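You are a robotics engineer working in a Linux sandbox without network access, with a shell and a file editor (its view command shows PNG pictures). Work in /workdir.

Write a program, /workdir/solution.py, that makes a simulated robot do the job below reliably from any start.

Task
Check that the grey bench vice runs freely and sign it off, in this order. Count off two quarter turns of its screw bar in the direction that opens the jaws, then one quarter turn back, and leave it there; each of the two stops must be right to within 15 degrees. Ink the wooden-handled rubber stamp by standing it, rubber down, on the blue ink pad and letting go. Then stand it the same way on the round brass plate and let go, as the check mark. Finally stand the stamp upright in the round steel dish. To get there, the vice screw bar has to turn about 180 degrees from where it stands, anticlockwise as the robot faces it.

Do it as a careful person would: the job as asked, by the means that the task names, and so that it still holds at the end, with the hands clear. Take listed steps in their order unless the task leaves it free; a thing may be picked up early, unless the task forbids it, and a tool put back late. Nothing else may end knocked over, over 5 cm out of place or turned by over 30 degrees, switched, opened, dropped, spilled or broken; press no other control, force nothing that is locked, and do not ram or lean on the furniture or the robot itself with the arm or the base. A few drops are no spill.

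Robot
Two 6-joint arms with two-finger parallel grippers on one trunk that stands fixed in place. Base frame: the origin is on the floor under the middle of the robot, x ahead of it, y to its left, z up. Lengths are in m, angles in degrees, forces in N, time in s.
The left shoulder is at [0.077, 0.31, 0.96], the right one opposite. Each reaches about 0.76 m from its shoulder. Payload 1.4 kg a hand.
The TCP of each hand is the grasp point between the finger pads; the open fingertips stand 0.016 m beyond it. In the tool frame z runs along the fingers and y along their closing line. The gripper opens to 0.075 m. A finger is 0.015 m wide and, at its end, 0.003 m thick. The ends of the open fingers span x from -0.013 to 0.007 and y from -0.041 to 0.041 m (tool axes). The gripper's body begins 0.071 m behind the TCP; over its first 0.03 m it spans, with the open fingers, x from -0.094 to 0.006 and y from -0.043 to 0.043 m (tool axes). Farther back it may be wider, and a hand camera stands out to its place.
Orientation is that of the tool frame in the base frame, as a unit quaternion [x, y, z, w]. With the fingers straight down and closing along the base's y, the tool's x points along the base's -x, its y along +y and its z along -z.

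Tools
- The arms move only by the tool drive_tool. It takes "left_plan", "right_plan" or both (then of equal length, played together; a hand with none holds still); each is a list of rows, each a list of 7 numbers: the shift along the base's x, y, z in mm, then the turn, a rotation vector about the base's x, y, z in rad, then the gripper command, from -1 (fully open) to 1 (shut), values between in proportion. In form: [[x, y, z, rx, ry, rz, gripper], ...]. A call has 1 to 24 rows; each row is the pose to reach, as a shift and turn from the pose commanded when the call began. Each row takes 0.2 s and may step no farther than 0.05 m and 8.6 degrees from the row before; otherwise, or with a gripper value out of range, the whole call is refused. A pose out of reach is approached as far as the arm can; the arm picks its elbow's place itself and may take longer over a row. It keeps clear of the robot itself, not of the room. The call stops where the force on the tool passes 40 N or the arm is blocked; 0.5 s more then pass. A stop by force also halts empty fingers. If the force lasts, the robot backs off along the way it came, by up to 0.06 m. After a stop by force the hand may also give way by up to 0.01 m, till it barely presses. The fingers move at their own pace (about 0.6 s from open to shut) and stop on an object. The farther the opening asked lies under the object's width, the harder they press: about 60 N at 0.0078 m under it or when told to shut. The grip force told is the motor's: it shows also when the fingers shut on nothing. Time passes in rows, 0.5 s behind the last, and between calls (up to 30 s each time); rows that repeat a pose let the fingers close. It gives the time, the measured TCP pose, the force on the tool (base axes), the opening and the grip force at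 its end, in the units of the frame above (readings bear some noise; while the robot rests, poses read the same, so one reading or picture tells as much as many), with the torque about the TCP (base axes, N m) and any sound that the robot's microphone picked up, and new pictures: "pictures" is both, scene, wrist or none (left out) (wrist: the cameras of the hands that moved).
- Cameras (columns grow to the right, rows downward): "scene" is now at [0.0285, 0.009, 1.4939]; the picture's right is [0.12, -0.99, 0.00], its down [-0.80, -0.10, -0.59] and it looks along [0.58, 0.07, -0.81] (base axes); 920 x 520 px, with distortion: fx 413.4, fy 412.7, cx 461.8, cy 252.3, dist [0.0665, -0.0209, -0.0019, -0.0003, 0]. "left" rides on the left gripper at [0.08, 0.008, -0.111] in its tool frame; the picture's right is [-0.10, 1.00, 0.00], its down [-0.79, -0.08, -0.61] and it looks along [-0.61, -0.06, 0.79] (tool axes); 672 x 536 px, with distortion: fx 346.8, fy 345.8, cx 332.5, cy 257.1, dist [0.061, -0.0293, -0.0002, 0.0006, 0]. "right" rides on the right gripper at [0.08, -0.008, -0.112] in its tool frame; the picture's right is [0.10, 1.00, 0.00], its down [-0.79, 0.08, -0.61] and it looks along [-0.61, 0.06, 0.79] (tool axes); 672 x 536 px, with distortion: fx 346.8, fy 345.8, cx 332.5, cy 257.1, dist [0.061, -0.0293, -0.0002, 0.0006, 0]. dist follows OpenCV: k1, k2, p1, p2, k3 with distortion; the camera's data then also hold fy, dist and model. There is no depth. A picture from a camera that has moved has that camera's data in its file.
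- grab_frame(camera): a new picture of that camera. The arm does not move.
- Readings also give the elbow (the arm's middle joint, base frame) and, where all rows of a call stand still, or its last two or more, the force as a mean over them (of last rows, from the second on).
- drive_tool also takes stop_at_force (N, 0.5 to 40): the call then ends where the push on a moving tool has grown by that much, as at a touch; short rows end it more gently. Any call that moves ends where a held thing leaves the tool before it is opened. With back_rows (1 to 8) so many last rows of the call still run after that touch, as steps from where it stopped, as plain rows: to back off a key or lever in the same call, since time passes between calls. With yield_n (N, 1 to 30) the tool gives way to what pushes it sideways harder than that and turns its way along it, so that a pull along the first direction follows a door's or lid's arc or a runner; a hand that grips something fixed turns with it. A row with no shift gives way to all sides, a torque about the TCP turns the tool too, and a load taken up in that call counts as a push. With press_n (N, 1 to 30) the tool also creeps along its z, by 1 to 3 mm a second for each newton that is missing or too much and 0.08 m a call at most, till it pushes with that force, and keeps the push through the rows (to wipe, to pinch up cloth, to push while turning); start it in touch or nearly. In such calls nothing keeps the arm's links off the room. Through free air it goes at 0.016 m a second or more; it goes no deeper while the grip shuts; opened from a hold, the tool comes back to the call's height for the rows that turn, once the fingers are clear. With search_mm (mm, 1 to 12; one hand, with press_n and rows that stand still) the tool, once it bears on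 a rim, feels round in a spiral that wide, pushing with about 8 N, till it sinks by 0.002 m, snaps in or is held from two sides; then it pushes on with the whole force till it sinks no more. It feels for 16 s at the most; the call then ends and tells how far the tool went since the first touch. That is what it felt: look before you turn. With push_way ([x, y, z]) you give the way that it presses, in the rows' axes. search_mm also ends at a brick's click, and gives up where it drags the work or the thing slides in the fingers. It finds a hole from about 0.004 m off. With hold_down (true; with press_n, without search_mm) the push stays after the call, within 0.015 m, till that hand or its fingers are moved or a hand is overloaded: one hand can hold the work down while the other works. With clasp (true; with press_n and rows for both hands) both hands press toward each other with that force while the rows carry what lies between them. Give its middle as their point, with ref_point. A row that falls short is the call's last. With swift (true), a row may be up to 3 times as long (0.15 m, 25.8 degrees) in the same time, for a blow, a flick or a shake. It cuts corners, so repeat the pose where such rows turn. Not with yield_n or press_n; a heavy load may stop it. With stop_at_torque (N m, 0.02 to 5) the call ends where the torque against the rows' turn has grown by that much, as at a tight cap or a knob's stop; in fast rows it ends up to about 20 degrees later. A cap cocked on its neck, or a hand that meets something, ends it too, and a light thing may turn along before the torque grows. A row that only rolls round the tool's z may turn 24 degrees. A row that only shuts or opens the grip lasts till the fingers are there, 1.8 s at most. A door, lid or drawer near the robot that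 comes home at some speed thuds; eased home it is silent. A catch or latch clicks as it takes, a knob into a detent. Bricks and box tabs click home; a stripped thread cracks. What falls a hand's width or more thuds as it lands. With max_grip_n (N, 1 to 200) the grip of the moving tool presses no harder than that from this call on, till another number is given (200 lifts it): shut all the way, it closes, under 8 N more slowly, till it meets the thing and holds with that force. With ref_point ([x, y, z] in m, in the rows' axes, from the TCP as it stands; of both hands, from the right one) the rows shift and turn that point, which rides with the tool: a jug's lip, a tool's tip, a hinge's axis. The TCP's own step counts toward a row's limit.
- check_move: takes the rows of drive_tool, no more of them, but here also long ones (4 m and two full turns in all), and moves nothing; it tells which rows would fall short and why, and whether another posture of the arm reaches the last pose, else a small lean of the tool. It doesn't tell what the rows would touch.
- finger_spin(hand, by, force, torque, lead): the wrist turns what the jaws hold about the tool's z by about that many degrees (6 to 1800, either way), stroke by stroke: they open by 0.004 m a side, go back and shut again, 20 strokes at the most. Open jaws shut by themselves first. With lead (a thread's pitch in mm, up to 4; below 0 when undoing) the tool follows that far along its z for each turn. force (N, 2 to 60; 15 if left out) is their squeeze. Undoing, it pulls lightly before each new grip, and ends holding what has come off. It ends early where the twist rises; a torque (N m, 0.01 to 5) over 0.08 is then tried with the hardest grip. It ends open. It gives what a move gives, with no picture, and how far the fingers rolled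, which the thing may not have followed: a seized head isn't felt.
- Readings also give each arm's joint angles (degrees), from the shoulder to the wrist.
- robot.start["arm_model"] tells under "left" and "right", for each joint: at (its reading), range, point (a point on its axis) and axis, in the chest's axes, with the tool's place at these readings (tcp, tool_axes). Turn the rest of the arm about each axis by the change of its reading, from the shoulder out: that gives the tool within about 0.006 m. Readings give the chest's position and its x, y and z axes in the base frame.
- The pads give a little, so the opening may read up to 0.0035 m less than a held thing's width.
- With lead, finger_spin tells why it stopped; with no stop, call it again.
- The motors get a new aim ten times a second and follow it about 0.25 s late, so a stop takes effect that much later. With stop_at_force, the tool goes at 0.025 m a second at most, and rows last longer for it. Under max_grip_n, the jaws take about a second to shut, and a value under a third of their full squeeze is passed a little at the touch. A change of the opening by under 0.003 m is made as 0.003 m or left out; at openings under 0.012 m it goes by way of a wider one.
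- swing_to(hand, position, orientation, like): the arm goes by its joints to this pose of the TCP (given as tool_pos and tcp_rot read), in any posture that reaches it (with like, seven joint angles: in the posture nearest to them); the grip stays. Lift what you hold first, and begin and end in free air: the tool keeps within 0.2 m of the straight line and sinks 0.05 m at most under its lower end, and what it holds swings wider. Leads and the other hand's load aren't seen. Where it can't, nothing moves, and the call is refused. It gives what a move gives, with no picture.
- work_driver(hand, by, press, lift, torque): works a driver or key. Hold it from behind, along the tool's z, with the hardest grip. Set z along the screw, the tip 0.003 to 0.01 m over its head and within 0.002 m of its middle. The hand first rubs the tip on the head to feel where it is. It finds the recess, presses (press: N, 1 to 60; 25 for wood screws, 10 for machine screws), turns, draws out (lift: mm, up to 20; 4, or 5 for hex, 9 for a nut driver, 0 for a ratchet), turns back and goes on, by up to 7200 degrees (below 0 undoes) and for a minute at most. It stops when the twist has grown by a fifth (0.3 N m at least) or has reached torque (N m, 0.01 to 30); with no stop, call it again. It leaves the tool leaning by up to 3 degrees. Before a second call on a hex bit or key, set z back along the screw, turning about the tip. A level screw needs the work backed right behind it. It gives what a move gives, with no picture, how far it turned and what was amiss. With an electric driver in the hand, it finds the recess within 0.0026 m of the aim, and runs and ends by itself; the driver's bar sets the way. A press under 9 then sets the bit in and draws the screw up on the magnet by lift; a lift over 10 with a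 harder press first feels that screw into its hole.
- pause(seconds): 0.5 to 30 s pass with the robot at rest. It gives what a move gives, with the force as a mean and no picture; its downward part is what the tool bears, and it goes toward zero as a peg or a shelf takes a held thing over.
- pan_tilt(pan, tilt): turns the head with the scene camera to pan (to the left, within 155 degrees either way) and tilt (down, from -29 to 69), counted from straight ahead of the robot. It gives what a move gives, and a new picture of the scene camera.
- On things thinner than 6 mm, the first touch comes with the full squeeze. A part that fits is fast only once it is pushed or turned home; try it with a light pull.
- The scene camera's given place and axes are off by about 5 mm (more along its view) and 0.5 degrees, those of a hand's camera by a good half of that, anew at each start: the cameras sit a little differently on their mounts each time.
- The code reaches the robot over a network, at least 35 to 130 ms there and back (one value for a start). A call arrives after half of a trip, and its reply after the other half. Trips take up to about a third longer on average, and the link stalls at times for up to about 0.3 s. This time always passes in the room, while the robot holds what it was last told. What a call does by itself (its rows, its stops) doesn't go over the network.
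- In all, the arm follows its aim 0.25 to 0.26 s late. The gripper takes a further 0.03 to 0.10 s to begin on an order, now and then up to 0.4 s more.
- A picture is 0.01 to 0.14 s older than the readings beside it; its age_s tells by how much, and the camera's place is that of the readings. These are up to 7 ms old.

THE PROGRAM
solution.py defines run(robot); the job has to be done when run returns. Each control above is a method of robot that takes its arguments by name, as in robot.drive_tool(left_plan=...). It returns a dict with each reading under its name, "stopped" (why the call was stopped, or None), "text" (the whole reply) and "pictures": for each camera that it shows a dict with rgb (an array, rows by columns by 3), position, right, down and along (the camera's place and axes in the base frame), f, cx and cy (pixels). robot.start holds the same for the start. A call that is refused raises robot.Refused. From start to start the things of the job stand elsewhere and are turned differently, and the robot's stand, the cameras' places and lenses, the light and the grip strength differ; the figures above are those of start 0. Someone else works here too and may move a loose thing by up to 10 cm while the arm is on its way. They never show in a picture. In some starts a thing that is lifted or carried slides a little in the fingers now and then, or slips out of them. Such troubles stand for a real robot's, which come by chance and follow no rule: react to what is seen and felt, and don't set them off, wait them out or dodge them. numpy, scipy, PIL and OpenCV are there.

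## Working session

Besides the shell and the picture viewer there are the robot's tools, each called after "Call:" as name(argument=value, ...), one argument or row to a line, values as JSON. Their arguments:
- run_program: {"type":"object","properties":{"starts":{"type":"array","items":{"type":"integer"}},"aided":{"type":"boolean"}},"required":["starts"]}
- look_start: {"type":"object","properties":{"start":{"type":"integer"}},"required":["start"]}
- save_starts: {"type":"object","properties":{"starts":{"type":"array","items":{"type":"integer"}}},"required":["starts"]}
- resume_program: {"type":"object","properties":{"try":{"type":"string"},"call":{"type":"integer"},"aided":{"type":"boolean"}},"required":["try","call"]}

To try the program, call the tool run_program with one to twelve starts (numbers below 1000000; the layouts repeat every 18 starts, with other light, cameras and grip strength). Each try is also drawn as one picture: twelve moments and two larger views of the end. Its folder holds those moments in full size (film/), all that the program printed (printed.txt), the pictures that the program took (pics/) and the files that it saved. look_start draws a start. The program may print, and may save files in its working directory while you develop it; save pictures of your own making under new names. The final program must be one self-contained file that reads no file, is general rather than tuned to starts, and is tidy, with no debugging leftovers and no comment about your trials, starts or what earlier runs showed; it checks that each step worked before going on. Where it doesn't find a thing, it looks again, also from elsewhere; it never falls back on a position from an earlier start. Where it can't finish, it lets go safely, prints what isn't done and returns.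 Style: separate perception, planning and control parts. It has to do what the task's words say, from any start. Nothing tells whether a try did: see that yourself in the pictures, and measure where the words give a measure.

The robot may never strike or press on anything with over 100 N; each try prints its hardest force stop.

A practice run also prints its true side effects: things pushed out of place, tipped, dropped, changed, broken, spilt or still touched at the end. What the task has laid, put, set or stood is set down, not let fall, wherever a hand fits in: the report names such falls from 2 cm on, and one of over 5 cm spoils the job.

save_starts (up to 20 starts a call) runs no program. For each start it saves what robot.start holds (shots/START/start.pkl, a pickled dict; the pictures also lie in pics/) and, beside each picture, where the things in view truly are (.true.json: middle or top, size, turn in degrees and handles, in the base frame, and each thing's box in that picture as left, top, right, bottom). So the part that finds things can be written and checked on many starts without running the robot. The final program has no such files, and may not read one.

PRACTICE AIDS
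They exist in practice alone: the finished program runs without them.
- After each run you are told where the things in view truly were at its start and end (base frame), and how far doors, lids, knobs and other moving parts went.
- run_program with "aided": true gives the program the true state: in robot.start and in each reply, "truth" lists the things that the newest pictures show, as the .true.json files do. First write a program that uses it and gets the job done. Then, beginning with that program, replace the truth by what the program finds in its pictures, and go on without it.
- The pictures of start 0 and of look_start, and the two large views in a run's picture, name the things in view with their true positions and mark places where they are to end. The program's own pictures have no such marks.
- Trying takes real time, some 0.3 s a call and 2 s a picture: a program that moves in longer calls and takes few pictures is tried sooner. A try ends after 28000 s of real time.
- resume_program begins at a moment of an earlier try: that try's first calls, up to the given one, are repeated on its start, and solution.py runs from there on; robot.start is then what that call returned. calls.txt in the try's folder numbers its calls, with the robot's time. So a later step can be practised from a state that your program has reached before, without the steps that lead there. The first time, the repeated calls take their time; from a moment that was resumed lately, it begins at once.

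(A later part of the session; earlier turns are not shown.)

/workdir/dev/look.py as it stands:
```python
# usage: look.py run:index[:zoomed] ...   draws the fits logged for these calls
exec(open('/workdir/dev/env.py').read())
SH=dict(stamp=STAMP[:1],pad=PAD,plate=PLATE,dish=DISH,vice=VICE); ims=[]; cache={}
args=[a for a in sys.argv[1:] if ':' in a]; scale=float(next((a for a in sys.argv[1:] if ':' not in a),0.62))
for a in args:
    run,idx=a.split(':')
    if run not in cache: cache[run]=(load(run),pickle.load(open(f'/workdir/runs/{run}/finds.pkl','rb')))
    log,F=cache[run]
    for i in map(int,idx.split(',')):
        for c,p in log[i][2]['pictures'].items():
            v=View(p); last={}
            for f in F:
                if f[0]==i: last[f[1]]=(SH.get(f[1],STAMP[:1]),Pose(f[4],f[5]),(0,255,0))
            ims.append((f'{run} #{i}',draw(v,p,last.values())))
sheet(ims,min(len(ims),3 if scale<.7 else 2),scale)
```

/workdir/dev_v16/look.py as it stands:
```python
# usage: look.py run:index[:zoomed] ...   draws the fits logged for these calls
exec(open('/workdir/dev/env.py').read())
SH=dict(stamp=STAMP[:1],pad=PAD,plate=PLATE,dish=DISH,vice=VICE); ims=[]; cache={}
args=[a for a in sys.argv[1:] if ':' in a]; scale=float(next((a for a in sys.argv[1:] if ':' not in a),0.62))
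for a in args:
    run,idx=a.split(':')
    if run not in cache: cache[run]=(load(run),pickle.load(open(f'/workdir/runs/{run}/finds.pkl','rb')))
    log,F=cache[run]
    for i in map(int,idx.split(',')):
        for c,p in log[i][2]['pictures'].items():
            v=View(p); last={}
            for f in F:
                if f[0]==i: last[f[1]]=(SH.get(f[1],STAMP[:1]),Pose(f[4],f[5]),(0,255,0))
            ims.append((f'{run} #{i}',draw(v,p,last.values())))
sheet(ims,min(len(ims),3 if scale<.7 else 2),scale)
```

Call:
run_program(
  starts=[1,3,6,10,11,13,15,16,18,20,38,56],
  aided=false,
)

```text
start 1: the program ran to its end; ended at 215 s after 110 calls; force stops 0; side effects: none; picture: runs/021_start1/film.png
truly, at the start (base frame, m): vice screw bar middle [0.325, 0.16, 0.896], turned to 0.0 degrees (shut 0.0, open 200.0); rubber stamp middle [0.621, -0.193, 0.889], turned 84.0 degrees; ink pad top [0.547, 0.006, 0.864], turned 110.0 degrees; brass blanking plate middle [0.48, -0.168, 0.854], turned -161.0 degrees; steel parts dish middle [0.471, -0.353, 0.871], turned 65.0 degrees; vice jaw middle [0.4, 0.16, 0.92], slid to 0.0 (shut 0.0, open 0.08); ink pad middle [0.513, -0.007, 0.858], turned 110.0 degrees; kitchen scale tare button middle [0.704, 0.075, 0.869], slid to -0.0 (shut 0.0, open 0.002); pipe stub middle [0.715, -0.39, 0.913], turned -90.0 degrees; kitchen scale middle [0.79, 0.13, 0.859], turned -90.0 degrees; pipe stub middle [0.715, -0.43, 0.913], turned -105.0 degrees; pipe stand middle [0.715, -0.45, 0.867], turned -90.0 degrees; pipe stub middle [0.715, -0.47, 0.913], turned -120.0 degrees; blue test piece middle [0.75, -0.26, 0.921], turned -50.0 degrees
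truly, at the end (base frame, m): vice screw bar middle [0.323, 0.16, 0.896], turned to 90.2 degrees (shut 0.0, open 200.0); rubber stamp middle [0.474, -0.355, 0.903], turned 99.0 degrees; ink pad top [0.547, 0.006, 0.864], turned 110.0 degrees; brass blanking plate middle [0.48, -0.168, 0.854], turned -161.0 degrees; steel parts dish middle [0.471, -0.353, 0.871], turned 65.0 degrees; vice jaw middle [0.398, 0.16, 0.92], slid to 0.0015 (shut 0.0, open 0.08)
truly, parts that move: vice screw bar turns from 0 (shut) to 200 (open) degrees: 0 at the start, 0 to 181.7 on the way, 90.2 at the end; vice jaw slides from 0 (shut) to 80 (open) mm: 0 at the start, 0 to 3 on the way, 1.5 at the end; kitchen scale tare button slides from 0 (shut) to 2 (open) mm: -0 at the start, -0 to -0 on the way, -0 at the end
The vice is checked and signed off.

start 3: the program ran to its end; ended at 219 s after 112 calls; force stops 0; side effects: none; picture: runs/021_start3/film.png
truly, at the start (base frame, m): vice screw bar middle [0.325, 0.16, 0.896], turned to 0.0 degrees (shut 0.0, open 200.0); rubber stamp middle [0.608, -0.16, 0.889], turned -152.0 degrees; ink pad top [0.485, 0.011, 0.864], turned -81.0 degrees; brass blanking plate middle [0.486, -0.157, 0.854], turned -117.0 degrees; steel parts dish middle [0.489, -0.361, 0.871], turned 110.0 degrees; vice jaw middle [0.4, 0.16, 0.92], slid to 0.0 (shut 0.0, open 0.08); ink pad middle [0.521, 0.017, 0.858], turned -81.0 degrees; kitchen scale tare button middle [0.704, 0.075, 0.869], slid to -0.0 (shut 0.0, open 0.002); pipe stub middle [0.715, -0.39, 0.913], turned -90.0 degrees; kitchen scale middle [0.79, 0.13, 0.859], turned -90.0 degrees; pipe stub middle [0.715, -0.43, 0.913], turned -105.0 degrees; pipe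 stand middle [0.715, -0.45, 0.867], turned -90.0 degrees; pipe stub middle [0.715, -0.47, 0.913], turned -120.0 degrees; blue test piece middle [0.75, -0.26, 0.921], turned -50.0 degrees
truly, at the end (base frame, m): vice screw bar middle [0.323, 0.16, 0.896], turned to 84.8 degrees (shut 0.0, open 200.0); rubber stamp middle [0.491, -0.361, 0.903], turned -124.0 degrees; ink pad top [0.485, 0.011, 0.864], turned -81.0 degrees; brass blanking plate middle [0.486, -0.157, 0.854], turned -117.0 degrees; steel parts dish middle [0.489, -0.361, 0.871], turned 110.0 degrees; vice jaw middle [0.398, 0.16, 0.92], slid to 0.0014 (shut 0.0, open 0.08)
truly, parts that move: vice screw bar turns from 0 (shut) to 200 (open) degrees: 0 at the start, 0 to 179.8 on the way, 84.8 at the end; vice jaw slides from 0 (shut) to 80 (open) mm: 0 at the start, 0 to 3 on the way, 1.4 at the end; kitchen scale tare button slides from 0 (shut) to 2 (open) mm: -0 at the start, -0 to -0 on the way, -0 at the end
The vice is checked and signed off.

start 6: the program ran to its end; ended at 220 s after 112 calls; force stops 0; side effects: none; picture: runs/021_start6/film.png
truly, at the start (base frame, m): vice screw bar middle [0.375, 0.21, 0.896], turned to 0.0 degrees (shut 0.0, open 200.0); rubber stamp middle [0.671, -0.166, 0.889], turned 61.0 degrees; ink pad top [0.521, 0.02, 0.864], turned -89.0 degrees; brass blanking plate middle [0.556, -0.125, 0.854], turned 0.0 degrees; steel parts dish middle [0.624, -0.394, 0.871], turned -151.0 degrees; vice jaw middle [0.45, 0.21, 0.92], slid to 0.0 (shut 0.0, open 0.08); ink pad middle [0.557, 0.021, 0.858], turned -89.0 degrees; pipe stub middle [0.765, -0.34, 0.913], turned -90.0 degrees; pipe stub middle [0.765, -0.38, 0.913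], turned -105.0 degrees; pipe stand middle [0.765, -0.4, 0.867], turned -90.0 degrees; pipe stub middle [0.765, -0.42, 0.913], turned -120.0 degrees; pipe stub middle [0.765, -0.46, 0.913], turned -135.0 degrees; blue test piece middle [0.8, -0.21, 0.921], turned -50.0 degrees; steel tray middle [0.8, -0.15, 0.862], turned -92.0 degrees; red test piece middle [0.8, -0.15, 0.921], turned -70.0 degrees; stop end middle [0.763, -0.553, 0.873], turned -90.0 degrees
truly, at the end (base frame, m): vice screw bar middle [0.373, 0.21, 0.896], turned to 92.2 degrees (shut 0.0, open 200.0); rubber stamp middle [0.623, -0.393, 0.903], turned 65.0 degrees; ink pad top [0.521, 0.02, 0.864], turned -89.0 degrees; brass blanking plate middle [0.556, -0.125, 0.854], turned 0.0 degrees; steel parts dish middle [0.624, -0.394, 0.871], turned -151.0 degrees; vice jaw middle [0.448, 0.21, 0.92], slid to 0.0015 (shut 0.0, open 0.08)
truly, parts that move: vice screw bar turns from 0 (shut) to 200 (open) degrees: 0 at the start, 0 to 179 on the way, 92.2 at the end; vice jaw slides from 0 (shut) to 80 (open) mm: 0 at the start, 0 to 3 on the way, 1.5 at the end; kitchen scale tare button slides from 0 (shut) to 2 (open) mm: -0 at the start, -0 to -0 on the way, -0 at the end; crimper power switch turns from 0 (shut) to 60 (open) degrees: 0 at the start, 0 to 0 on the way, 0 at the end
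The vice is checked and signed off.

start 10: the program ran to its end; ended at 209 s after 101 calls; force stops 0; side effects: none; picture: runs/021_start10/film.png
truly, at the start (base frame, m): vice screw bar middle [0.325, 0.21, 0.896], turned to 0.0 degrees (shut 0.0, open 200.0); rubber stamp middle [0.632, -0.049, 0.889], turned 79.0 degrees; ink pad top [0.498, 0.054, 0.864], turned -89.0 degrees; brass blanking plate middle [0.475, -0.116, 0.854], turned -108.0 degrees; steel parts dish middle [0.489, -0.305, 0.871], turned -27.0 degrees; vice jaw middle [0.4, 0.21, 0.92], slid to 0.0 (shut 0.0, open 0.08); ink pad middle [0.534, 0.055, 0.858], turned -89.0 degrees; pipe stub middle [0.715, -0.34, 0.913], turned -90.0 degrees; pipe stub middle [0.715, -0.38, 0.913], turned -105.0 degrees; pipe stand middle [0.715, -0.4, 0.867], turned -90.0 degrees; pipe stub middle [0.715, -0.42, 0.913], turned -120.0 degrees; kitchen scale tare button middle [0.704, 0.125, 0.869], slid to -0.0 (shut 0.0, open 0.002); pipe stub middle [0.715, -0.46, 0.913], turned -135.0 degrees
truly, at the end (base frame, m): vice screw bar middle [0.323, 0.21, 0.896], turned to 94.5 degrees (shut 0.0, open 200.0); rubber stamp middle [0.49, -0.307, 0.903], turned 57.0 degrees; ink pad top [0.498, 0.054, 0.864], turned -89.0 degrees; brass blanking plate middle [0.475, -0.116, 0.854], turned -108.0 degrees; steel parts dish middle [0.489, -0.305, 0.871], turned -27.0 degrees; vice jaw middle [0.398, 0.21, 0.92], slid to 0.0016 (shut 0.0, open 0.08)
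truly, parts that move: vice screw bar turns from 0 (shut) to 200 (open) degrees: 0 at the start, 0 to 181.1 on the way, 94.5 at the end; vice jaw slides from 0 (shut) to 80 (open) mm: 0 at the start, 0 to 3 on the way, 1.6 at the end; kitchen scale tare button slides from 0 (shut) to 2 (open) mm: -0 at the start, -0 to -0 on the way, -0 at the end; outlet valve turns from 0 (shut) to 90 (open) degrees: 0 at the start, 0 to 0 on the way, 0 at the end
The vice is checked and signed off.

start 11: the program ran to its end; ended at 250 s after 126 calls; force stops 0; side effects: none; picture: runs/021_start11/film.png
truly, at the start (base frame, m): vice screw bar middle [0.325, 0.21, 0.896], turned to 0.0 degrees (shut 0.0, open 200.0); rubber stamp middle [0.589, -0.136, 0.889], turned 90.0 degrees; ink pad top [0.512, 0.047, 0.864], turned -65.0 degrees; brass blanking plate middle [0.499, -0.105, 0.854], turned 180.0 degrees; steel parts dish middle [0.554, -0.384, 0.871], turned 174.0 degrees; vice jaw middle [0.4, 0.21, 0.92], slid to 0.0 (shut 0.0, open 0.08); pipe stub middle [0.715, -0.34, 0.913], turned -90.0 degrees; pipe stub middle [0.715, -0.38, 0.913], turned -105.0 degrees; pipe stand middle [0.715, -0.4, 0.867], turned -90.0 degrees; pipe stub middle [0.715, -0.42, 0.913], turned -120.0 degrees; pipe stub middle [0.715, -0.46, 0.913], turned -135.0 degrees; blue test piece middle [0.75, -0.21, 0.921], turned -50.0 degrees; ink pad middle [0.545, 0.062, 0.858], turned -65.0 degrees; steel tray middle [0.75, -0.15, 0.862], turned -92.0 degrees; red test piece middle [0.75, -0.15, 0.921], turned -70.0 degrees; stop end middle [0.713, -0.553, 0.873], turned -90.0 degrees
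truly, at the end (base frame, m): vice screw bar middle [0.323, 0.21, 0.896], turned to 95.3 degrees (shut 0.0, open 200.0); rubber stamp middle [0.56, -0.382, 0.903], turned 106.0 degrees; ink pad top [0.512, 0.047, 0.864], turned -65.0 degrees; brass blanking plate middle [0.499, -0.105, 0.854], turned 180.0 degrees; steel parts dish middle [0.554, -0.384, 0.871], turned 174.0 degrees; vice jaw middle [0.398, 0.21, 0.92], slid to 0.0016 (shut 0.0, open 0.08)
truly, parts that move: vice screw bar turns from 0 (shut) to 200 (open) degrees: 0 at the start, 0 to 183.5 on the way, 95.3 at the end; vice jaw slides from 0 (shut) to 80 (open) mm: 0 at the start, 0 to 3.1 on the way, 1.6 at the end; kitchen scale tare button slides from 0 (shut) to 2 (open) mm: -0 at the start, -0 to -0 on the way, -0 at the end; crimper power switch turns from 0 (shut) to 60 (open) degrees: 0 at the start, 0 to 0 on the way, 0 at the end
Taking the screw bar anew: stopped in row 18 (left hand): the held thing left the tool; the commanded pose is now the measured one.
Taking the screw bar anew: stopped in row 14 (left hand): the held thing left the tool; the commanded pose is now the measured one.
Taking the screw bar anew: stopped in row 2 (left hand): the held thing left the tool; the commanded pose is now the measured one.
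The vice is checked and signed off.

start 13: the program ran to its end; ended at 215 s after 104 calls; force stops 0; side effects: none; picture: runs/021_start13/film.png
truly, at the start (base frame, m): vice screw bar middle [0.325, 0.21, 0.896], turned to 0.0 degrees (shut 0.0, open 200.0); rubber stamp middle [0.616, -0.096, 0.889], turned -72.0 degrees; ink pad top [0.488, 0.023, 0.864], turned -61.0 degrees; brass blanking plate middle [0.503, -0.113, 0.854], turned -92.0 degrees; steel parts dish middle [0.503, -0.294, 0.871], turned 74.0 degrees; vice jaw middle [0.4, 0.21, 0.92], slid to 0.0 (shut 0.0, open 0.08); pipe stub middle [0.715, -0.34, 0.913], turned -90.0 degrees; pipe stub middle [0.715, -0.38, 0.913], turned -105.0 degrees; pipe stand middle [0.715, -0.4, 0.867], turned -90.0 degrees; pipe stub middle [0.715, -0.42, 0.913], turned -120.0 degrees; ink pad middle [0.52, 0.04, 0.858], turned -61.0 degrees; pipe stub middle [0.715, -0.46, 0.913], turned -135.0 degrees; blue test piece middle [0.75, -0.21, 0.921], turned -50.0 degrees; steel tray middle [0.75, -0.15, 0.862], turned -92.0 degrees; red test piece middle [0.75, -0.15, 0.921], turned -70.0 degrees; stop end middle [0.713, -0.553, 0.873], turned -90.0 degrees
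truly, at the end (base frame, m): vice screw bar middle [0.323, 0.21, 0.896], turned to 92.1 degrees (shut 0.0, open 200.0); rubber stamp middle [0.507, -0.293, 0.903], turned -63.0 degrees; ink pad top [0.488, 0.023, 0.864], turned -61.0 degrees; brass blanking plate middle [0.503, -0.113, 0.854], turned -92.0 degrees; steel parts dish middle [0.503, -0.294, 0.871], turned 74.0 degrees; vice jaw middle [0.398, 0.21, 0.92], slid to 0.0015 (shut 0.0, open 0.08)
truly, parts that move: vice screw bar turns from 0 (shut) to 200 (open) degrees: 0 at the start, 0 to 179.3 on the way, 92.1 at the end; vice jaw slides from 0 (shut) to 80 (open) mm: 0 at the start, 0 to 3 on the way, 1.5 at the end; kitchen scale tare button slides from 0 (shut) to 2 (open) mm: -0 at the start, -0 to -0 on the way, -0 at the end
The vice is checked and signed off.

start 15: the program ran to its end; ended at 208 s after 106 calls; force stops 0; side effects: none; picture: runs/021_start15/film.png
truly, at the start (base frame, m): vice screw bar middle [0.325, 0.21, 0.896], turned to 0.0 degrees (shut 0.0, open 200.0); rubber stamp middle [0.62, -0.084, 0.889], turned 64.0 degrees; ink pad top [0.539, 0.005, 0.864], turned 87.0 degrees; brass blanking plate middle [0.487, -0.137, 0.854], turned 93.0 degrees; steel parts dish middle [0.52, -0.321, 0.871], turned 135.0 degrees; vice jaw middle [0.4, 0.21, 0.92], slid to 0.0 (shut 0.0, open 0.08); pipe stub middle [0.715, -0.34, 0.913], turned -90.0 degrees; pipe stub middle [0.715, -0.38, 0.913], turned -105.0 degrees; pipe stand middle [0.715, -0.4, 0.867], turned -90.0 degrees; ink pad middle [0.503, 0.007, 0.858], turned 87.0 degrees; pipe stub middle [0.715, -0.42, 0.913], turned -120.0 degrees; pipe stub middle [0.715, -0.46, 0.913],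 turned -135.0 degrees; blue test piece middle [0.75, -0.21, 0.921], turned -50.0 degrees; steel tray middle [0.75, -0.15, 0.862], turned -92.0 degrees; red test piece middle [0.75, -0.15, 0.921], turned -70.0 degrees; stop end middle [0.713, -0.553, 0.873], turned -90.0 degrees
truly, at the end (base frame, m): vice screw bar middle [0.323, 0.21, 0.896], turned to 94.2 degrees (shut 0.0, open 200.0); rubber stamp middle [0.523, -0.323, 0.903], turned 87.0 degrees; ink pad top [0.539, 0.005, 0.864], turned 87.0 degrees; brass blanking plate middle [0.487, -0.137, 0.854], turned 93.0 degrees; steel parts dish middle [0.52, -0.321, 0.871], turned 135.0 degrees; vice jaw middle [0.398, 0.21, 0.92], slid to 0.0016 (shut 0.0, open 0.08)
truly, parts that move: vice screw bar turns from 0 (shut) to 200 (open) degrees: 0 at the start, 0 to 184 on the way, 94.2 at the end; vice jaw slides from 0 (shut) to 80 (open) mm: 0 at the start, 0 to 3.1 on the way, 1.6 at the end; kitchen scale tare button slides from 0 (shut) to 2 (open) mm: -0 at the start, -0 to -0 on the way, -0 at the end
The vice is checked and signed off.

start 16: the program ran to its end; ended at 201 s after 103 calls; force stops 0; side effects: none; picture: runs/021_start16/film.png
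truly, at the start (base frame, m): vice screw bar middle [0.325, 0.21, 0.896], turned to 0.0 degrees (shut 0.0, open 200.0); rubber stamp middle [0.583, -0.124, 0.889], turned 77.0 degrees; ink pad top [0.48, 0.025, 0.864], turned -75.0 degrees; brass blanking plate middle [0.46, -0.12, 0.854], turned -90.0 degrees; steel parts dish middle [0.478, -0.273, 0.871], turned 166.0 degrees; vice jaw middle [0.4, 0.21, 0.92], slid to 0.0 (shut 0.0, open 0.08); ink pad middle [0.515, 0.034, 0.858], turned -75.0 degrees; pipe stub middle [0.715, -0.34, 0.913], turned -90.0 degrees; pipe stub middle [0.715, -0.38, 0.913], turned -105.0 degrees; pipe stand middle [0.715, -0.4, 0.867], turned -90.0 degrees; pipe stub middle [0.715, -0.42, 0.913], turned -120.0 degrees; kitchen scale tare button middle [0.704, 0.125, 0.869], slid to -0.0 (shut 0.0, open 0.002); pipe stub middle [0.715, -0.46, 0.913], turned -135.0 degrees
truly, at the end (base frame, m): vice screw bar middle [0.323, 0.21, 0.896], turned to 95.3 degrees (shut 0.0, open 200.0); rubber stamp middle [0.481, -0.27, 0.903], turned 108.0 degrees; ink pad top [0.48, 0.025, 0.864], turned -75.0 degrees; brass blanking plate middle [0.46, -0.12, 0.854], turned -90.0 degrees; steel parts dish middle [0.478, -0.273, 0.871], turned 166.0 degrees; vice jaw middle [0.398, 0.21, 0.92], slid to 0.0016 (shut 0.0, open 0.08)
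truly, parts that move: vice screw bar turns from 0 (shut) to 200 (open) degrees: 0 at the start, 0 to 183 on the way, 95.3 at the end; vice jaw slides from 0 (shut) to 80 (open) mm: 0 at the start, 0 to 3.1 on the way, 1.6 at the end; kitchen scale tare button slides from 0 (shut) to 2 (open) mm: -0 at the start, -0 to -0 on the way, -0 at the end
The vice is checked and signed off.

start 18: the program ran to its end; ended at 216 s after 112 calls; force stops 0; side effects: none; picture: runs/021_start18/film.png
truly, at the start (base frame, m): vice screw bar middle [0.375, 0.26, 0.896], turned to 0.0 degrees (shut 0.0, open 200.0); rubber stamp middle [0.65, -0.152, 0.889], turned 17.0 degrees; ink pad top [0.553, 0.05, 0.864], turned -89.0 degrees; brass blanking plate middle [0.532, -0.162, 0.854], turned -84.0 degrees; steel parts dish middle [0.573, -0.347, 0.871], turned 150.0 degrees; vice jaw middle [0.45, 0.26, 0.92], slid to 0.0 (shut 0.0, open 0.08); pipe stub middle [0.765, -0.29, 0.913], turned -90.0 degrees; pipe stub middle [0.765, -0.33, 0.913], turned -105.0 degrees; pipe stand middle [0.765, -0.35, 0.867], turned -90.0 degrees; pipe stub middle [0.765, -0.37, 0.913], turned -120.0 degrees; pipe stub middle [0.765, -0.41, 0.913], turned -135.0 degrees; ink pad middle [0.589, 0.051, 0.858], turned -89.0 degrees; stop end middle [0.763, -0.503, 0.873], turned -90.0 degrees; blue test piece middle [0.8, -0.16, 0.921], turned -50.0 degrees; stop end middle [0.766, -0.541, 0.873], turned -50.0 degrees; stop end tray middle [0.765, -0.56, 0.858], turned -88.0 degrees
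truly, at the end (base frame, m): vice screw bar middle [0.373, 0.26, 0.896], turned to 92.8 degrees (shut 0.0, open 200.0); rubber stamp middle [0.576, -0.347, 0.903], turned 70.0 degrees; ink pad top [0.553, 0.05, 0.864], turned -89.0 degrees; brass blanking plate middle [0.532, -0.162, 0.854], turned -84.0 degrees; steel parts dish middle [0.573, -0.347, 0.871], turned 150.0 degrees; vice jaw middle [0.448, 0.26, 0.92], slid to 0.0015 (shut 0.0, open 0.08)
truly, parts that move: vice screw bar turns from 0 (shut) to 200 (open) degrees: 0 at the start, 0 to 181.3 on the way, 92.8 at the end; vice jaw slides from 0 (shut) to 80 (open) mm: 0 at the start, 0 to 3 on the way, 1.5 at the end; kitchen scale tare button slides from 0 (shut) to 2 (open) mm: -0 at the start, -0 to -0 on the way, -0 at the end; crimper power switch turns from 0 (shut) to 60 (open) degrees: 0 at the start, 0 to 0 on the way, 0 at the end
The vice is checked and signed off.

start 20: the program ran to its end; ended at 330 s after 173 calls; force stops 0; side effects: none; picture: runs/021_start20/film.png
truly, at the start (base frame, m): vice screw bar middle [0.375, 0.21, 0.896], turned to -0.0 degrees (shut 0.0, open 200.0); rubber stamp middle [0.654, -0.11, 0.889], turned 178.0 degrees; ink pad top [0.524, 0.037, 0.864], turned -63.0 degrees; brass blanking plate middle [0.482, -0.108, 0.854], turned 167.0 degrees; steel parts dish middle [0.591, -0.286, 0.871], turned 77.0 degrees; vice jaw middle [0.45, 0.21, 0.92], slid to -0.0 (shut 0.0, open 0.08); pipe stub middle [0.765, -0.34, 0.913], turned -90.0 degrees; pipe stub middle [0.765, -0.38, 0.913], turned -105.0 degrees; ink pad middle [0.556, 0.054, 0.858], turned -63.0 degrees; pipe stand middle [0.765, -0.4, 0.867], turned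 -90.0 degrees; pipe stub middle [0.765, -0.42, 0.913], turned -120.0 degrees; pipe stub middle [0.765, -0.46, 0.913], turned -135.0 degrees; blue test piece middle [0.8, -0.21, 0.921], turned -50.0 degrees; steel tray middle [0.8, -0.15, 0.862], turned -92.0 degrees; red test piece middle [0.8, -0.15, 0.921], turned -70.0 degrees; stop end middle [0.763, -0.553, 0.873], turned -90.0 degrees
truly, at the end (base frame, m): vice screw bar middle [0.373, 0.21, 0.896], turned to 95.6 degrees (shut 0.0, open 200.0); rubber stamp middle [0.594, -0.289, 0.903], turned 102.0 degrees; ink pad top [0.524, 0.037, 0.864], turned -63.0 degrees; brass blanking plate middle [0.482, -0.108, 0.854], turned 167.0 degrees; steel parts dish middle [0.591, -0.286, 0.871], turned 77.0 degrees; vice jaw middle [0.448, 0.21, 0.92], slid to 0.0016 (shut 0.0, open 0.08)
truly, parts that move: vice screw bar turns from 0 (shut) to 200 (open) degrees: -0 at the start, -0 to 184.5 on the way, 95.6 at the end; vice jaw slides from 0 (shut) to 80 (open) mm: -0 at the start, -0 to 3.1 on the way, 1.6 at the end; kitchen scale tare button slides from 0 (shut) to 2 (open) mm: -0 at the start, -0 to -0 on the way, -0 at the end; crimper power switch turns from 0 (shut) to 60 (open) degrees: 0 at the start, 0 to 0 on the way, 0 at the end
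Taking the screw bar anew: stopped in row 15 (left hand): the force on the tool changed by as much as was asked; the commanded pose now lies on the row's line, as far along as the tool got.
Looking again: the place for the stamp isn't where it was.
The vice is checked and signed off.

start 38: the program ran to its end; ended at 212 s after 109 calls; force stops 0; side effects: none; picture: runs/021_start38/film.png
truly, at the start (base frame, m): vice screw bar middle [0.375, 0.21, 0.896], turned to -0.0 degrees (shut 0.0, open 200.0); rubber stamp middle [0.654, -0.11, 0.889], turned 178.0 degrees; ink pad top [0.524, 0.037, 0.864], turned -63.0 degrees; brass blanking plate middle [0.482, -0.108, 0.854], turned 167.0 degrees; steel parts dish middle [0.591, -0.286, 0.871], turned 77.0 degrees; vice jaw middle [0.45, 0.21, 0.92], slid to -0.0 (shut 0.0, open 0.08); pipe stub middle [0.765, -0.34, 0.913], turned -90.0 degrees; ink pad middle [0.556, 0.054, 0.858], turned -63.0 degrees; pipe stub middle [0.765, -0.38, 0.913], turned -105.0 degrees; pipe stand middle [0.765, -0.4, 0.867], turned -90.0 degrees; pipe stub middle [0.765, -0.42, 0.913], turned -120.0 degrees; pipe stub middle [0.765, -0.46, 0.913], turned -135.0 degrees; blue test piece middle [0.8, -0.21, 0.921], turned -50.0 degrees; steel tray middle [0.8, -0.15, 0.862], turned -92.0 degrees; red test piece middle [0.8, -0.15, 0.921], turned -70.0 degrees; stop end middle [0.763, -0.553, 0.873], turned -90.0 degrees
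truly, at the end (base frame, m): vice screw bar middle [0.373, 0.21, 0.896], turned to 92.1 degrees (shut 0.0, open 200.0); rubber stamp middle [0.592, -0.288, 0.903], turned 117.0 degrees; ink pad top [0.524, 0.037, 0.864], turned -63.0 degrees; brass blanking plate middle [0.482, -0.108, 0.854], turned 168.0 degrees; steel parts dish middle [0.591, -0.286, 0.871], turned 77.0 degrees; vice jaw middle [0.448, 0.21, 0.92], slid to 0.0015 (shut 0.0, open 0.08)
truly, parts that move: vice screw bar turns from 0 (shut) to 200 (open) degrees: -0 at the start, -0 to 181.4 on the way, 92.1 at the end; vice jaw slides from 0 (shut) to 80 (open) mm: -0 at the start, -0 to 3 on the way, 1.5 at the end; kitchen scale tare button slides from 0 (shut) to 2 (open) mm: -0 at the start, -0 to -0 on the way, -0 at the end; crimper power switch turns from 0 (shut) to 60 (open) degrees: 0 at the start, 0 to 0 on the way, 0 at the end
The vice is checked and signed off.

start 56: the program ran to its end; ended at 220 s after 109 calls; force stops 0; side effects: none; picture: runs/021_start56/film.png
truly, at the start (base frame, m): vice screw bar middle [0.375, 0.21, 0.896], turned to -0.0 degrees (shut 0.0, open 200.0); rubber stamp middle [0.654, -0.11, 0.889], turned 178.0 degrees; ink pad top [0.524, 0.037, 0.864], turned -63.0 degrees; brass blanking plate middle [0.482, -0.108, 0.854], turned 167.0 degrees; steel parts dish middle [0.591, -0.286, 0.871], turned 77.0 degrees; vice jaw middle [0.45, 0.21, 0.92], slid to -0.0 (shut 0.0, open 0.08); pipe stub middle [0.765, -0.34, 0.913], turned -90.0 degrees; pipe stub middle [0.765, -0.38, 0.913], turned -105.0 degrees; ink pad middle [0.556, 0.054, 0.858], turned -63.0 degrees; pipe stand middle [0.765, -0.4, 0.867], turned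 -90.0 degrees; pipe stub middle [0.765, -0.42, 0.913], turned -120.0 degrees; pipe stub middle [0.765, -0.46, 0.913], turned -135.0 degrees; blue test piece middle [0.8, -0.21, 0.921], turned -50.0 degrees; steel tray middle [0.8, -0.15, 0.862], turned -92.0 degrees; red test piece middle [0.8, -0.15, 0.921], turned -70.0 degrees; stop end middle [0.763, -0.553, 0.873], turned -90.0 degrees
truly, at the end (base frame, m): vice screw bar middle [0.373, 0.21, 0.896], turned to 90.8 degrees (shut 0.0, open 200.0); rubber stamp middle [0.592, -0.287, 0.903], turned 113.0 degrees; ink pad top [0.524, 0.037, 0.864], turned -63.0 degrees; brass blanking plate middle [0.482, -0.108, 0.854], turned 168.0 degrees; steel parts dish middle [0.591, -0.286, 0.871], turned 77.0 degrees; vice jaw middle [0.448, 0.21, 0.92], slid to 0.0015 (shut 0.0, open 0.08)
truly, parts that move: vice screw bar turns from 0 (shut) to 200 (open) degrees: -0 at the start, -0 to 180.6 on the way, 90.8 at the end; vice jaw slides from 0 (shut) to 80 (open) mm: -0 at the start, -0 to 3 on the way, 1.5 at the end; kitchen scale tare button slides from 0 (shut) to 2 (open) mm: -0 at the start, -0 to -0 on the way, -0 at the end; crimper power switch turns from 0 (shut) to 60 (open) degrees: 0 at the start, 0 to 0 on the way, 0 at the end
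The vice is checked and signed off.
```

```bash
cd /workdir && for s in 11 20; do echo == $s; sed '/stand_stamp/q' runs/021_start$s/trace.txt | cut -c1-240; done; grep -A14 -m1 "plan" runs/021_start20/trace.txt | cut -c1-230; for s in 1 3 6 10 13 15 16 18 38 56; do grep -E "(approach|turn_to).sight" runs/021_start$s/trace.txt | sed 's/.*look  | //; s/lead 0\.[0-9]* //; s/lead //g' | tr '\n' ' ' | cut -c1-250; echo; done
```

```text
== 11
#5 t8.3 work_vice.survey  | vice 0.59 0.315,0.207 | angle 80>1.2 lead 0.19 | vice 0.64 0.316,0.206 | angle 80>0.2 lead 0.20 | angle 0>0.7 lead 0.20
#9 t19.3 approach.sight.look  | angle 1>2.1 lead 0.34 | felt[-1 13 -2] | gap 12.5
  STOP 13 turn_to.stroke.lead stopped in row 18 (left hand): the held thing left the tool; the commanded pose is now the measured one
#17 t41.4 turn_to.sight.look  | angle 84>70.3 lead 0.20 | angle 70>67.7 lead 0.28 | felt[-1 13 -2] | gap 12.2
  STOP 22 turn_to.stroke.lead stopped in row 14 (left hand): the held thing left the tool; the commanded pose is now the measured one
#26 t65.5 turn_to.sight.look  | angle 112>126.3 lead 0.36 | angle 126>126.1 lead 0.28 | felt[-1 12 -3] | gap 12.2 | lead 182:177 r74 x3 g12.2 | lead 185:182 r75 x3 g12.2
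#36 t92.4 turn_to.sight.look  | angle 182>183.2 lead 0.42 | felt[-1  8 -4] | gap 12.2 | lead 93:100 r81 x11 g11.7
  STOP 41 turn_to.stroke.lead stopped in row 2 (left hand): the held thing left the tool; the commanded pose is now the measured one
#45 t117.9 turn_to.sight.look  | angle 93>94.2 lead 0.27 | felt[-2 10  0]
#48 t128.8 stand_stamp.survey  | pad 0.92 0.501,0.047 y114 | plate 0.92 0.491,-0.103 | dish 0.81 0.546,-0.379 | stamp 0.89 0.572,-0.132 y94
== 20
#5 t9.0 work_vice.survey  | vice 0.58 0.374,0.226 | angle 80>1.8 lead 0.35 | vice 0.65 0.373,0.224 | angle 80>0.2 lead 0.37 | angle 2>1.6 lead 0.36
#8 t18.1 approach.sight.look  | angle 2>2.3 lead 0.48 | felt[  3 -25   5] | gap 10.4 | lead 92:88 r76 x2 g10.1
  STOP 16 turn_to.stroke.lead stopped in row 15 (left hand): the force on the tool changed by as much as was asked; the commanded pose now l
#20 t50.6 turn_to.sight.look  | angle 128>122.0 lead 0.12 | felt[  2 -23   9] | miss[2,2,-1] | gap 10.6 | lead 182:185 r79 x-1 g10.4
#32 t77.6 turn_to.sight.look  | angle 185>183.6 lead 0.42 | felt[  1 -19  10] | gap 10.6 | lead 93:94 r73 x3 g10.4
#41 t102.2 turn_to.sight.look  | angle 94>93.3 lead 0.29 | felt[  1 -19  11]
#44 t111.8 stand_stamp.survey  | pad 0.92 0.523,0.053 y119 | plate 0.93 0.484,-0.094 | dish 0.79 0.597,-0.272 | stamp 0.88 0.649,-0.093 y-1
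  plan right tilt 50 head 30 to 0.598,-0.120 yaw -46 final False
#47 t121.9 pick_up.seen.look  | stamp 0.73 d[0,-17,3] r[-3,-3,2] | stamp 0.73 d[0,0,0] r[-3,-3,2]
#50 t126.2 pick_up.seen.look  | stamp 0.70 d[1,1,-2] r[-1,0,0] | gap 28.8
#56 t135.6 set_down.sight.look  | stamp 0.63 d[0,1,0] r[0,0,0]
#59 t139.3 set_down.sight.look  | stamp 0.61 d[0,0,0] r[0,0,1] | miss[3,1,6]
#66 t152.9 stand_stamp.survey  | pad 0.92 0.523,0.053 y119 | plate 0.93 0.484,-0.094 | dish 0.79 0.597,-0.272 | stamp 0.90 0.600,-0.101 y131
  plan right tilt 45 head 40 to 0.523,0.053 yaw 121 final True
#69 t160.6 pick_up.seen.look  | stamp 0.71 d[1,-16,3] r[-2,-3,5] | stamp 0.71 d[0,0,0] r[-3,-3,5]
#72 t165.5 pick_up.seen.look  | stamp 0.71 d[0,1,-2] r[-1,0,-1] | miss[-2,-1,-4] | gap 28.8
#83 t179.2 set_down.sight.look  | stamp 0.64 d[-1,2,0] r[0,0,1] | pad 0.38 d[8,-15,5] r[-1,-1,0] | pad 0.42 d[0,0,0] r[0,-1,0]
#85 t183.9 set_down.sight.look  | stamp 0.64 d[0,0,0] r[0,0,0]
#88 t187.5 set_down.sight.look  | stamp 0.64 d[0,0,0] r[0,0,0] | miss[5,2,5]
#95 t201.1 stand_stamp.survey  | pad 0.92 0.523,0.053 y119 | plate 0.93 0.484,-0.094 | dish 0.79 0.597,-0.271 | stamp 0.90 0.605,-0.096 y130
  plan right tilt 45 head 35 to 0.523,0.053 yaw 120 final True
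#98 t208.9 pick_up.seen.look  | stamp 0.72 d[0,-16,3] r[-3,-3,6] | stamp 0.72 d[0,0,0] r[-3,-3,6]
angle 0>0.3 | felt[ -1 -17   7] | gap 11.0 | 90:89 r74 x-1 g11.0 | 180:183 r78 x-6 g10.6 angle 183>180.7 | felt[ -3 -16   5] | gap 10.6 | 91:93 r73 x-1 g10.6 | 88:91 r74 x-1 g10.7 angle 91>89.4 | felt[ -7 -15   3] 

angle -1>0.7 | felt[-8 -4  3] | gap 11.3 | 91:90 r73 x-1 g11.3 | 180:177 r72 x-2 g11.5 | 182:180 r74 x-2 g11.5 angle 180>179.5 | felt[ -7 -12  -2] | gap 11.1 | 90:98 r75 x-2 g11.1 | 84:92 r75 x-1 g11.1 | 82:90 r76 x-1 g11.1 angle 90>83.7 | felt[-9 -8

angle 1>0.1 | felt[-11  10  -4] | gap 12.1 | 93:86 r75 x-3 g12.5 | 180:180 r73 x-3 g12.1 angle 180>181.1 | felt[-12   4  -7] | gap 12.1 | 91:95 r77 x2 g12.5 | 87:91 r76 x2 g12.5 angle 91>90.4 | felt[-13   7  -5] 

angle 1>1.7 | felt[-1 -1  1] | gap 12.2 | 92:86 r77 x-1 g12.5 | 181:182 r77 x-3 g12.2 angle 182>180.7 | felt[-3  0  3] | gap 11.8 | 91:95 r75 x2 g12.2 | 88:93 r76 x3 g12.2 angle 93>93.8 | felt[-3 -1  2] 

angle 0>1.3 | felt[-6  2 15] | gap 12.0 | 91:89 r73 x-2 g12.0 | 181:179 r77 x-1 g11.5 | 182:180 r77 x-0 g11.5 angle 180>179.2 | felt[-5  5 11] | gap 11.8 | 90:89 r74 x0 g11.8 angle 89>90.8 | felt[-5  5 10] 

angle 1>1.8 | felt[-4 -4  5] | gap 12.2 | 92:88 r77 x1 g12.4 | 182:180 r78 x0 g12.2 | 183:182 r77 x0 g12.1 angle 182>183.3 | felt[-2 -2  5] | gap 11.9 | 92:94 r75 x1 g12.0 angle 94>92.8 | felt[-3 -2  4] 

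angle 1>-0.0 | felt[-6  6 -3] | gap 12.1 | 92:85 r77 x-3 g12.3 | 180:174 r75 x1 g12.1 | 184:179 r75 x2 g12.1 angle 179>181.8 | felt[-7  2 -3] | gap 12.1 | 91:94 r77 x2 g12.5 | 89:92 r76 x2 g12.5 angle 92>94.0 | felt[-8  3 -2] 

angle 0>1.5 | felt[-18  -6   0] | gap 12.0 | 91:87 r78 x3 g11.8 | 181:180 r78 x0 g11.3 angle 180>180.8 | felt[-15  -5   1] | gap 10.7 | 91:91 r75 x3 g11.0 angle 91>92.6 | felt[-17  -5   1] 

angle 1>1.2 | felt[  1 -16   8] | gap 11.4 | 91:88 r76 x3 g11.2 | 181:179 r81 x2 g10.9 | 183:180 r78 x2 g10.9 angle 180>181.7 | felt[ 1 -8 10] | gap 10.9 | 91:89 r74 x2 g10.9 angle 89>91.4 | felt[ 0 -9  9] 

angle 1>0.3 | felt[-15  -7  14] | gap 12.4 | 93:89 r77 x3 g12.2 | 180:180 r80 x1 g12.2 angle 180>180.5 | felt[-11  -6  13] | gap 11.3 | 90:92 r73 x-2 g11.5 angle 92>89.9 | felt[-13  -6  10] 
```

```bash
cd /workdir && cat dev/calls.py; python3 dev/calls.py 021_start11 left 9 42 | cut -c1-200; python3 dev/look.py 021_start20:83,20 021_start11:9,17,26,36
```

```text
import sys; sys.path.insert(0,'/workdir/dev')
import pickle,numpy as np
np.set_printoptions(precision=4,suppress=True,linewidth=170)
log=pickle.load(open(f'/workdir/runs/{sys.argv[1]}/log.pkl','rb')); h=sys.argv[2]
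for i in range(int(sys.argv[3]),int(sys.argv[4])+1):
    n,t,r=log[i]; s=next((q for q in (r.get('truth') or []) if q['name']=='rubber stamp'),None)
    print(i,r.get('time_s'),t[-28:],r[h+'_tool_pos'],'aim',r.get('aim'),'F',r[h+'_contact_force'],'g',r[h+'_finger_gap'],r[h+'_joint angles'] if len(sys.argv)>5 else '',[l[-120:] for l in r['text'].split('\n') if 'reach' in l or 'stopped' in l])
9 19.3 approach.sight.look [0.2715, 0.1534, 0.9716] aim [0.2712, 0.1528, 0.9712] F [-1.4, -0.3, 0.7] g 0.04  []
10 26.4 work_vice.turn_to.stroke [0.2906, 0.145, 0.9269] aim [0.2903, 0.1462, 0.9254] F [-0.1, 0.2, 0.6] g 0.04  []
11 28.6 turn_to.stroke.reach [0.3156, 0.1463, 0.8955] aim [0.3152, 0.1478, 0.8932] F [-1.1, -2.7, 0.5] g 0.04  []
12 31.6 turn_to.stroke.set_fingers [0.3223, 0.1459, 0.9008] aim [0.3152, 0.1478, 0.8932] F [1.7, -1.5, 1.9] g 0.0125  []
13 37.0 turn_to.stroke.lead [0.3117, 0.2115, 0.966] aim None F [1.0, -1.1, 0.2] g 0.0  ['stopped in row 18 (left hand): the held thing left the tool; the commanded pose is now the measured one']
14 38.5 turn_to.stroke.set_fingers [0.3106, 0.2162, 0.9651] aim [0.3117, 0.2115, 0.966] F [0.4, 0.5, 1.2] g 0.0398  []
15 39.7 work_vice.turn_to.stroke [0.2867, 0.2102, 0.9925] aim [0.2876, 0.2115, 0.9963] F [2.1, 1.2, -0.2] g 0.04  []
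16 40.6 work_vice.turn_to.sight [0.2703, 0.2004, 0.9834] aim [0.2708, 0.2003, 0.9824] F [1.4, -1.6, 3.4] g 0.04  []
17 41.4 turn_to.sight.look [0.27, 0.2001, 0.9832] aim [0.2708, 0.2003, 0.9824] F [1.1, -1.6, 2.6] g 0.04  []
18 49.9 work_vice.turn_to.stroke [0.2865, 0.1924, 0.989] aim [0.2884, 0.1921, 0.9913] F [0.1, 5.4, -4.0] g 0.04  []
19 52.0 turn_to.stroke.reach [0.3143, 0.1918, 0.9648] aim [0.3162, 0.192, 0.9626] F [-1.3, -0.8, 1.8] g 0.04  []
20 52.9 turn_to.stroke.reach [0.3146, 0.1916, 0.9605] aim [0.3159, 0.1926, 0.9584] F [0.1, 0.5, 3.5] g 0.04  []
21 55.6 turn_to.stroke.set_fingers [0.3152, 0.1934, 0.9589] aim [0.3159, 0.1926, 0.9584] F [-1.3, 0.8, 0.2] g 0.0122  []
22 59.6 turn_to.stroke.lead [0.3003, 0.2427, 0.9518] aim None F [-1.2, -0.9, 0.3] g 0.0  ['stopped in row 14 (left hand): the held thing left the tool; the commanded pose is now the measured one']
23 61.2 turn_to.stroke.set_fingers [0.3006, 0.2438, 0.9518] aim [0.3003, 0.2427, 0.9518] F [-1.5, -0.1, -0.7] g 0.04  []
24 62.5 work_vice.turn_to.stroke [0.2895, 0.2479, 0.9901] aim [0.2879, 0.2467, 0.9912] F [2.9, -0.6, 1.8] g 0.04  []
25 64.7 work_vice.turn_to.sight [0.2728, 0.2284, 0.9831] aim [0.2706, 0.2263, 0.9816] F [3.1, 0.8, 3.4] g 0.04  []
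26 65.5 turn_to.sight.look [0.2728, 0.2284, 0.9831] aim [0.2706, 0.2263, 0.9816] F [0.9, 0.8, 1.9] g 0.04  []
27 74.8 work_vice.turn_to.stroke [0.291, 0.2619, 0.9813] aim [0.2883, 0.2605, 0.9822] F [-3.3, -1.3, -4.1] g 0.04  []
28 76.9 turn_to.stroke.reach [0.3146, 0.2624, 0.9563] aim [0.3117, 0.2604, 0.9524] F [0.7, -1.0, 2.0] g 0.04  []
29 77.6 turn_to.stroke.reach [0.3136, 0.2623, 0.9505] aim [0.3111, 0.2594, 0.9475] F [1.4, -1.2, 2.2] g 0.04  []
30 80.6 turn_to.stroke.set_fingers [0.3196, 0.2576, 0.9544] aim [0.3111, 0.2594, 0.9475] F [1.9, -0.1, 1.4] g 0.0122  []
31 84.0 turn_to.stroke.lead [0.3183, 0.2859, 0.8949] aim [0.3152, 0.2912, 0.8891] F [-1.6, 1.2, 2.6] g 0.0122  []
32 84.8 turn_to.stroke.lead [0.3181, 0.2849, 0.8892] aim [0.3153, 0.2878, 0.8845] F [1.0, 1.1, 2.8] g 0.0122  []
33 86.3 turn_to.stroke.set_fingers [0.3183, 0.2894, 0.8876] aim [0.3153, 0.2878, 0.8845] F [-1.0, 0.1, 1.7] g 0.0403  []
34 87.5 work_vice.turn_to.stroke [0.29, 0.2881, 0.917] aim [0.2895, 0.286, 0.9197] F [0.9, -2.7, -2.9] g 0.0403  []
35 91.7 work_vice.turn_to.sight [0.2733, 0.2314, 0.984] aim [0.2705, 0.2291, 0.9857] F [-2.1, 0.8, -3.9] g 0.0403  []
36 92.4 turn_to.sight.look [0.2733, 0.2313, 0.9841] aim [0.2705, 0.2291, 0.9857] F [-1.8, 1.6, -2.5] g 0.0403  []
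37 100.2 work_vice.turn_to.stroke [0.2927, 0.2899, 0.9197] aim [0.2897, 0.2868, 0.9167] F [0.5, -1.3, 3.1] g 0.0403  []
38 102.3 turn_to.stroke.reach [0.315, 0.2884, 0.8867] aim [0.3115, 0.2855, 0.8832] F [-0.1, -0.3, 3.8] g 0.0403  []
39 105.1 turn_to.stroke.set_fingers [0.318, 0.2887, 0.8884] aim [0.3115, 0.2855, 0.8832] F [1.5, 1.4, 1.4] g 0.0122  []
40 110.5 turn_to.stroke.lead [0.3253, 0.2287, 0.9748] aim [0.3137, 0.2172, 0.9643] F [2.6, 4.2, 2.1] g 0.0117  []
41 112.7 turn_to.stroke.lead [0.332, 0.2203, 0.983] aim None F [-0.2, 0.5, -0.2] g 0.0  ['stopped in row 2 (left hand): the held thing left the tool; the commanded pose is now the measured one']
42 114.7 turn_to.stroke.set_fingers [0.331, 0.2202, 0.9821] aim [0.332, 0.2203, 0.983] F [-0.5, 0.5, -1.5] g 0.04  []
```

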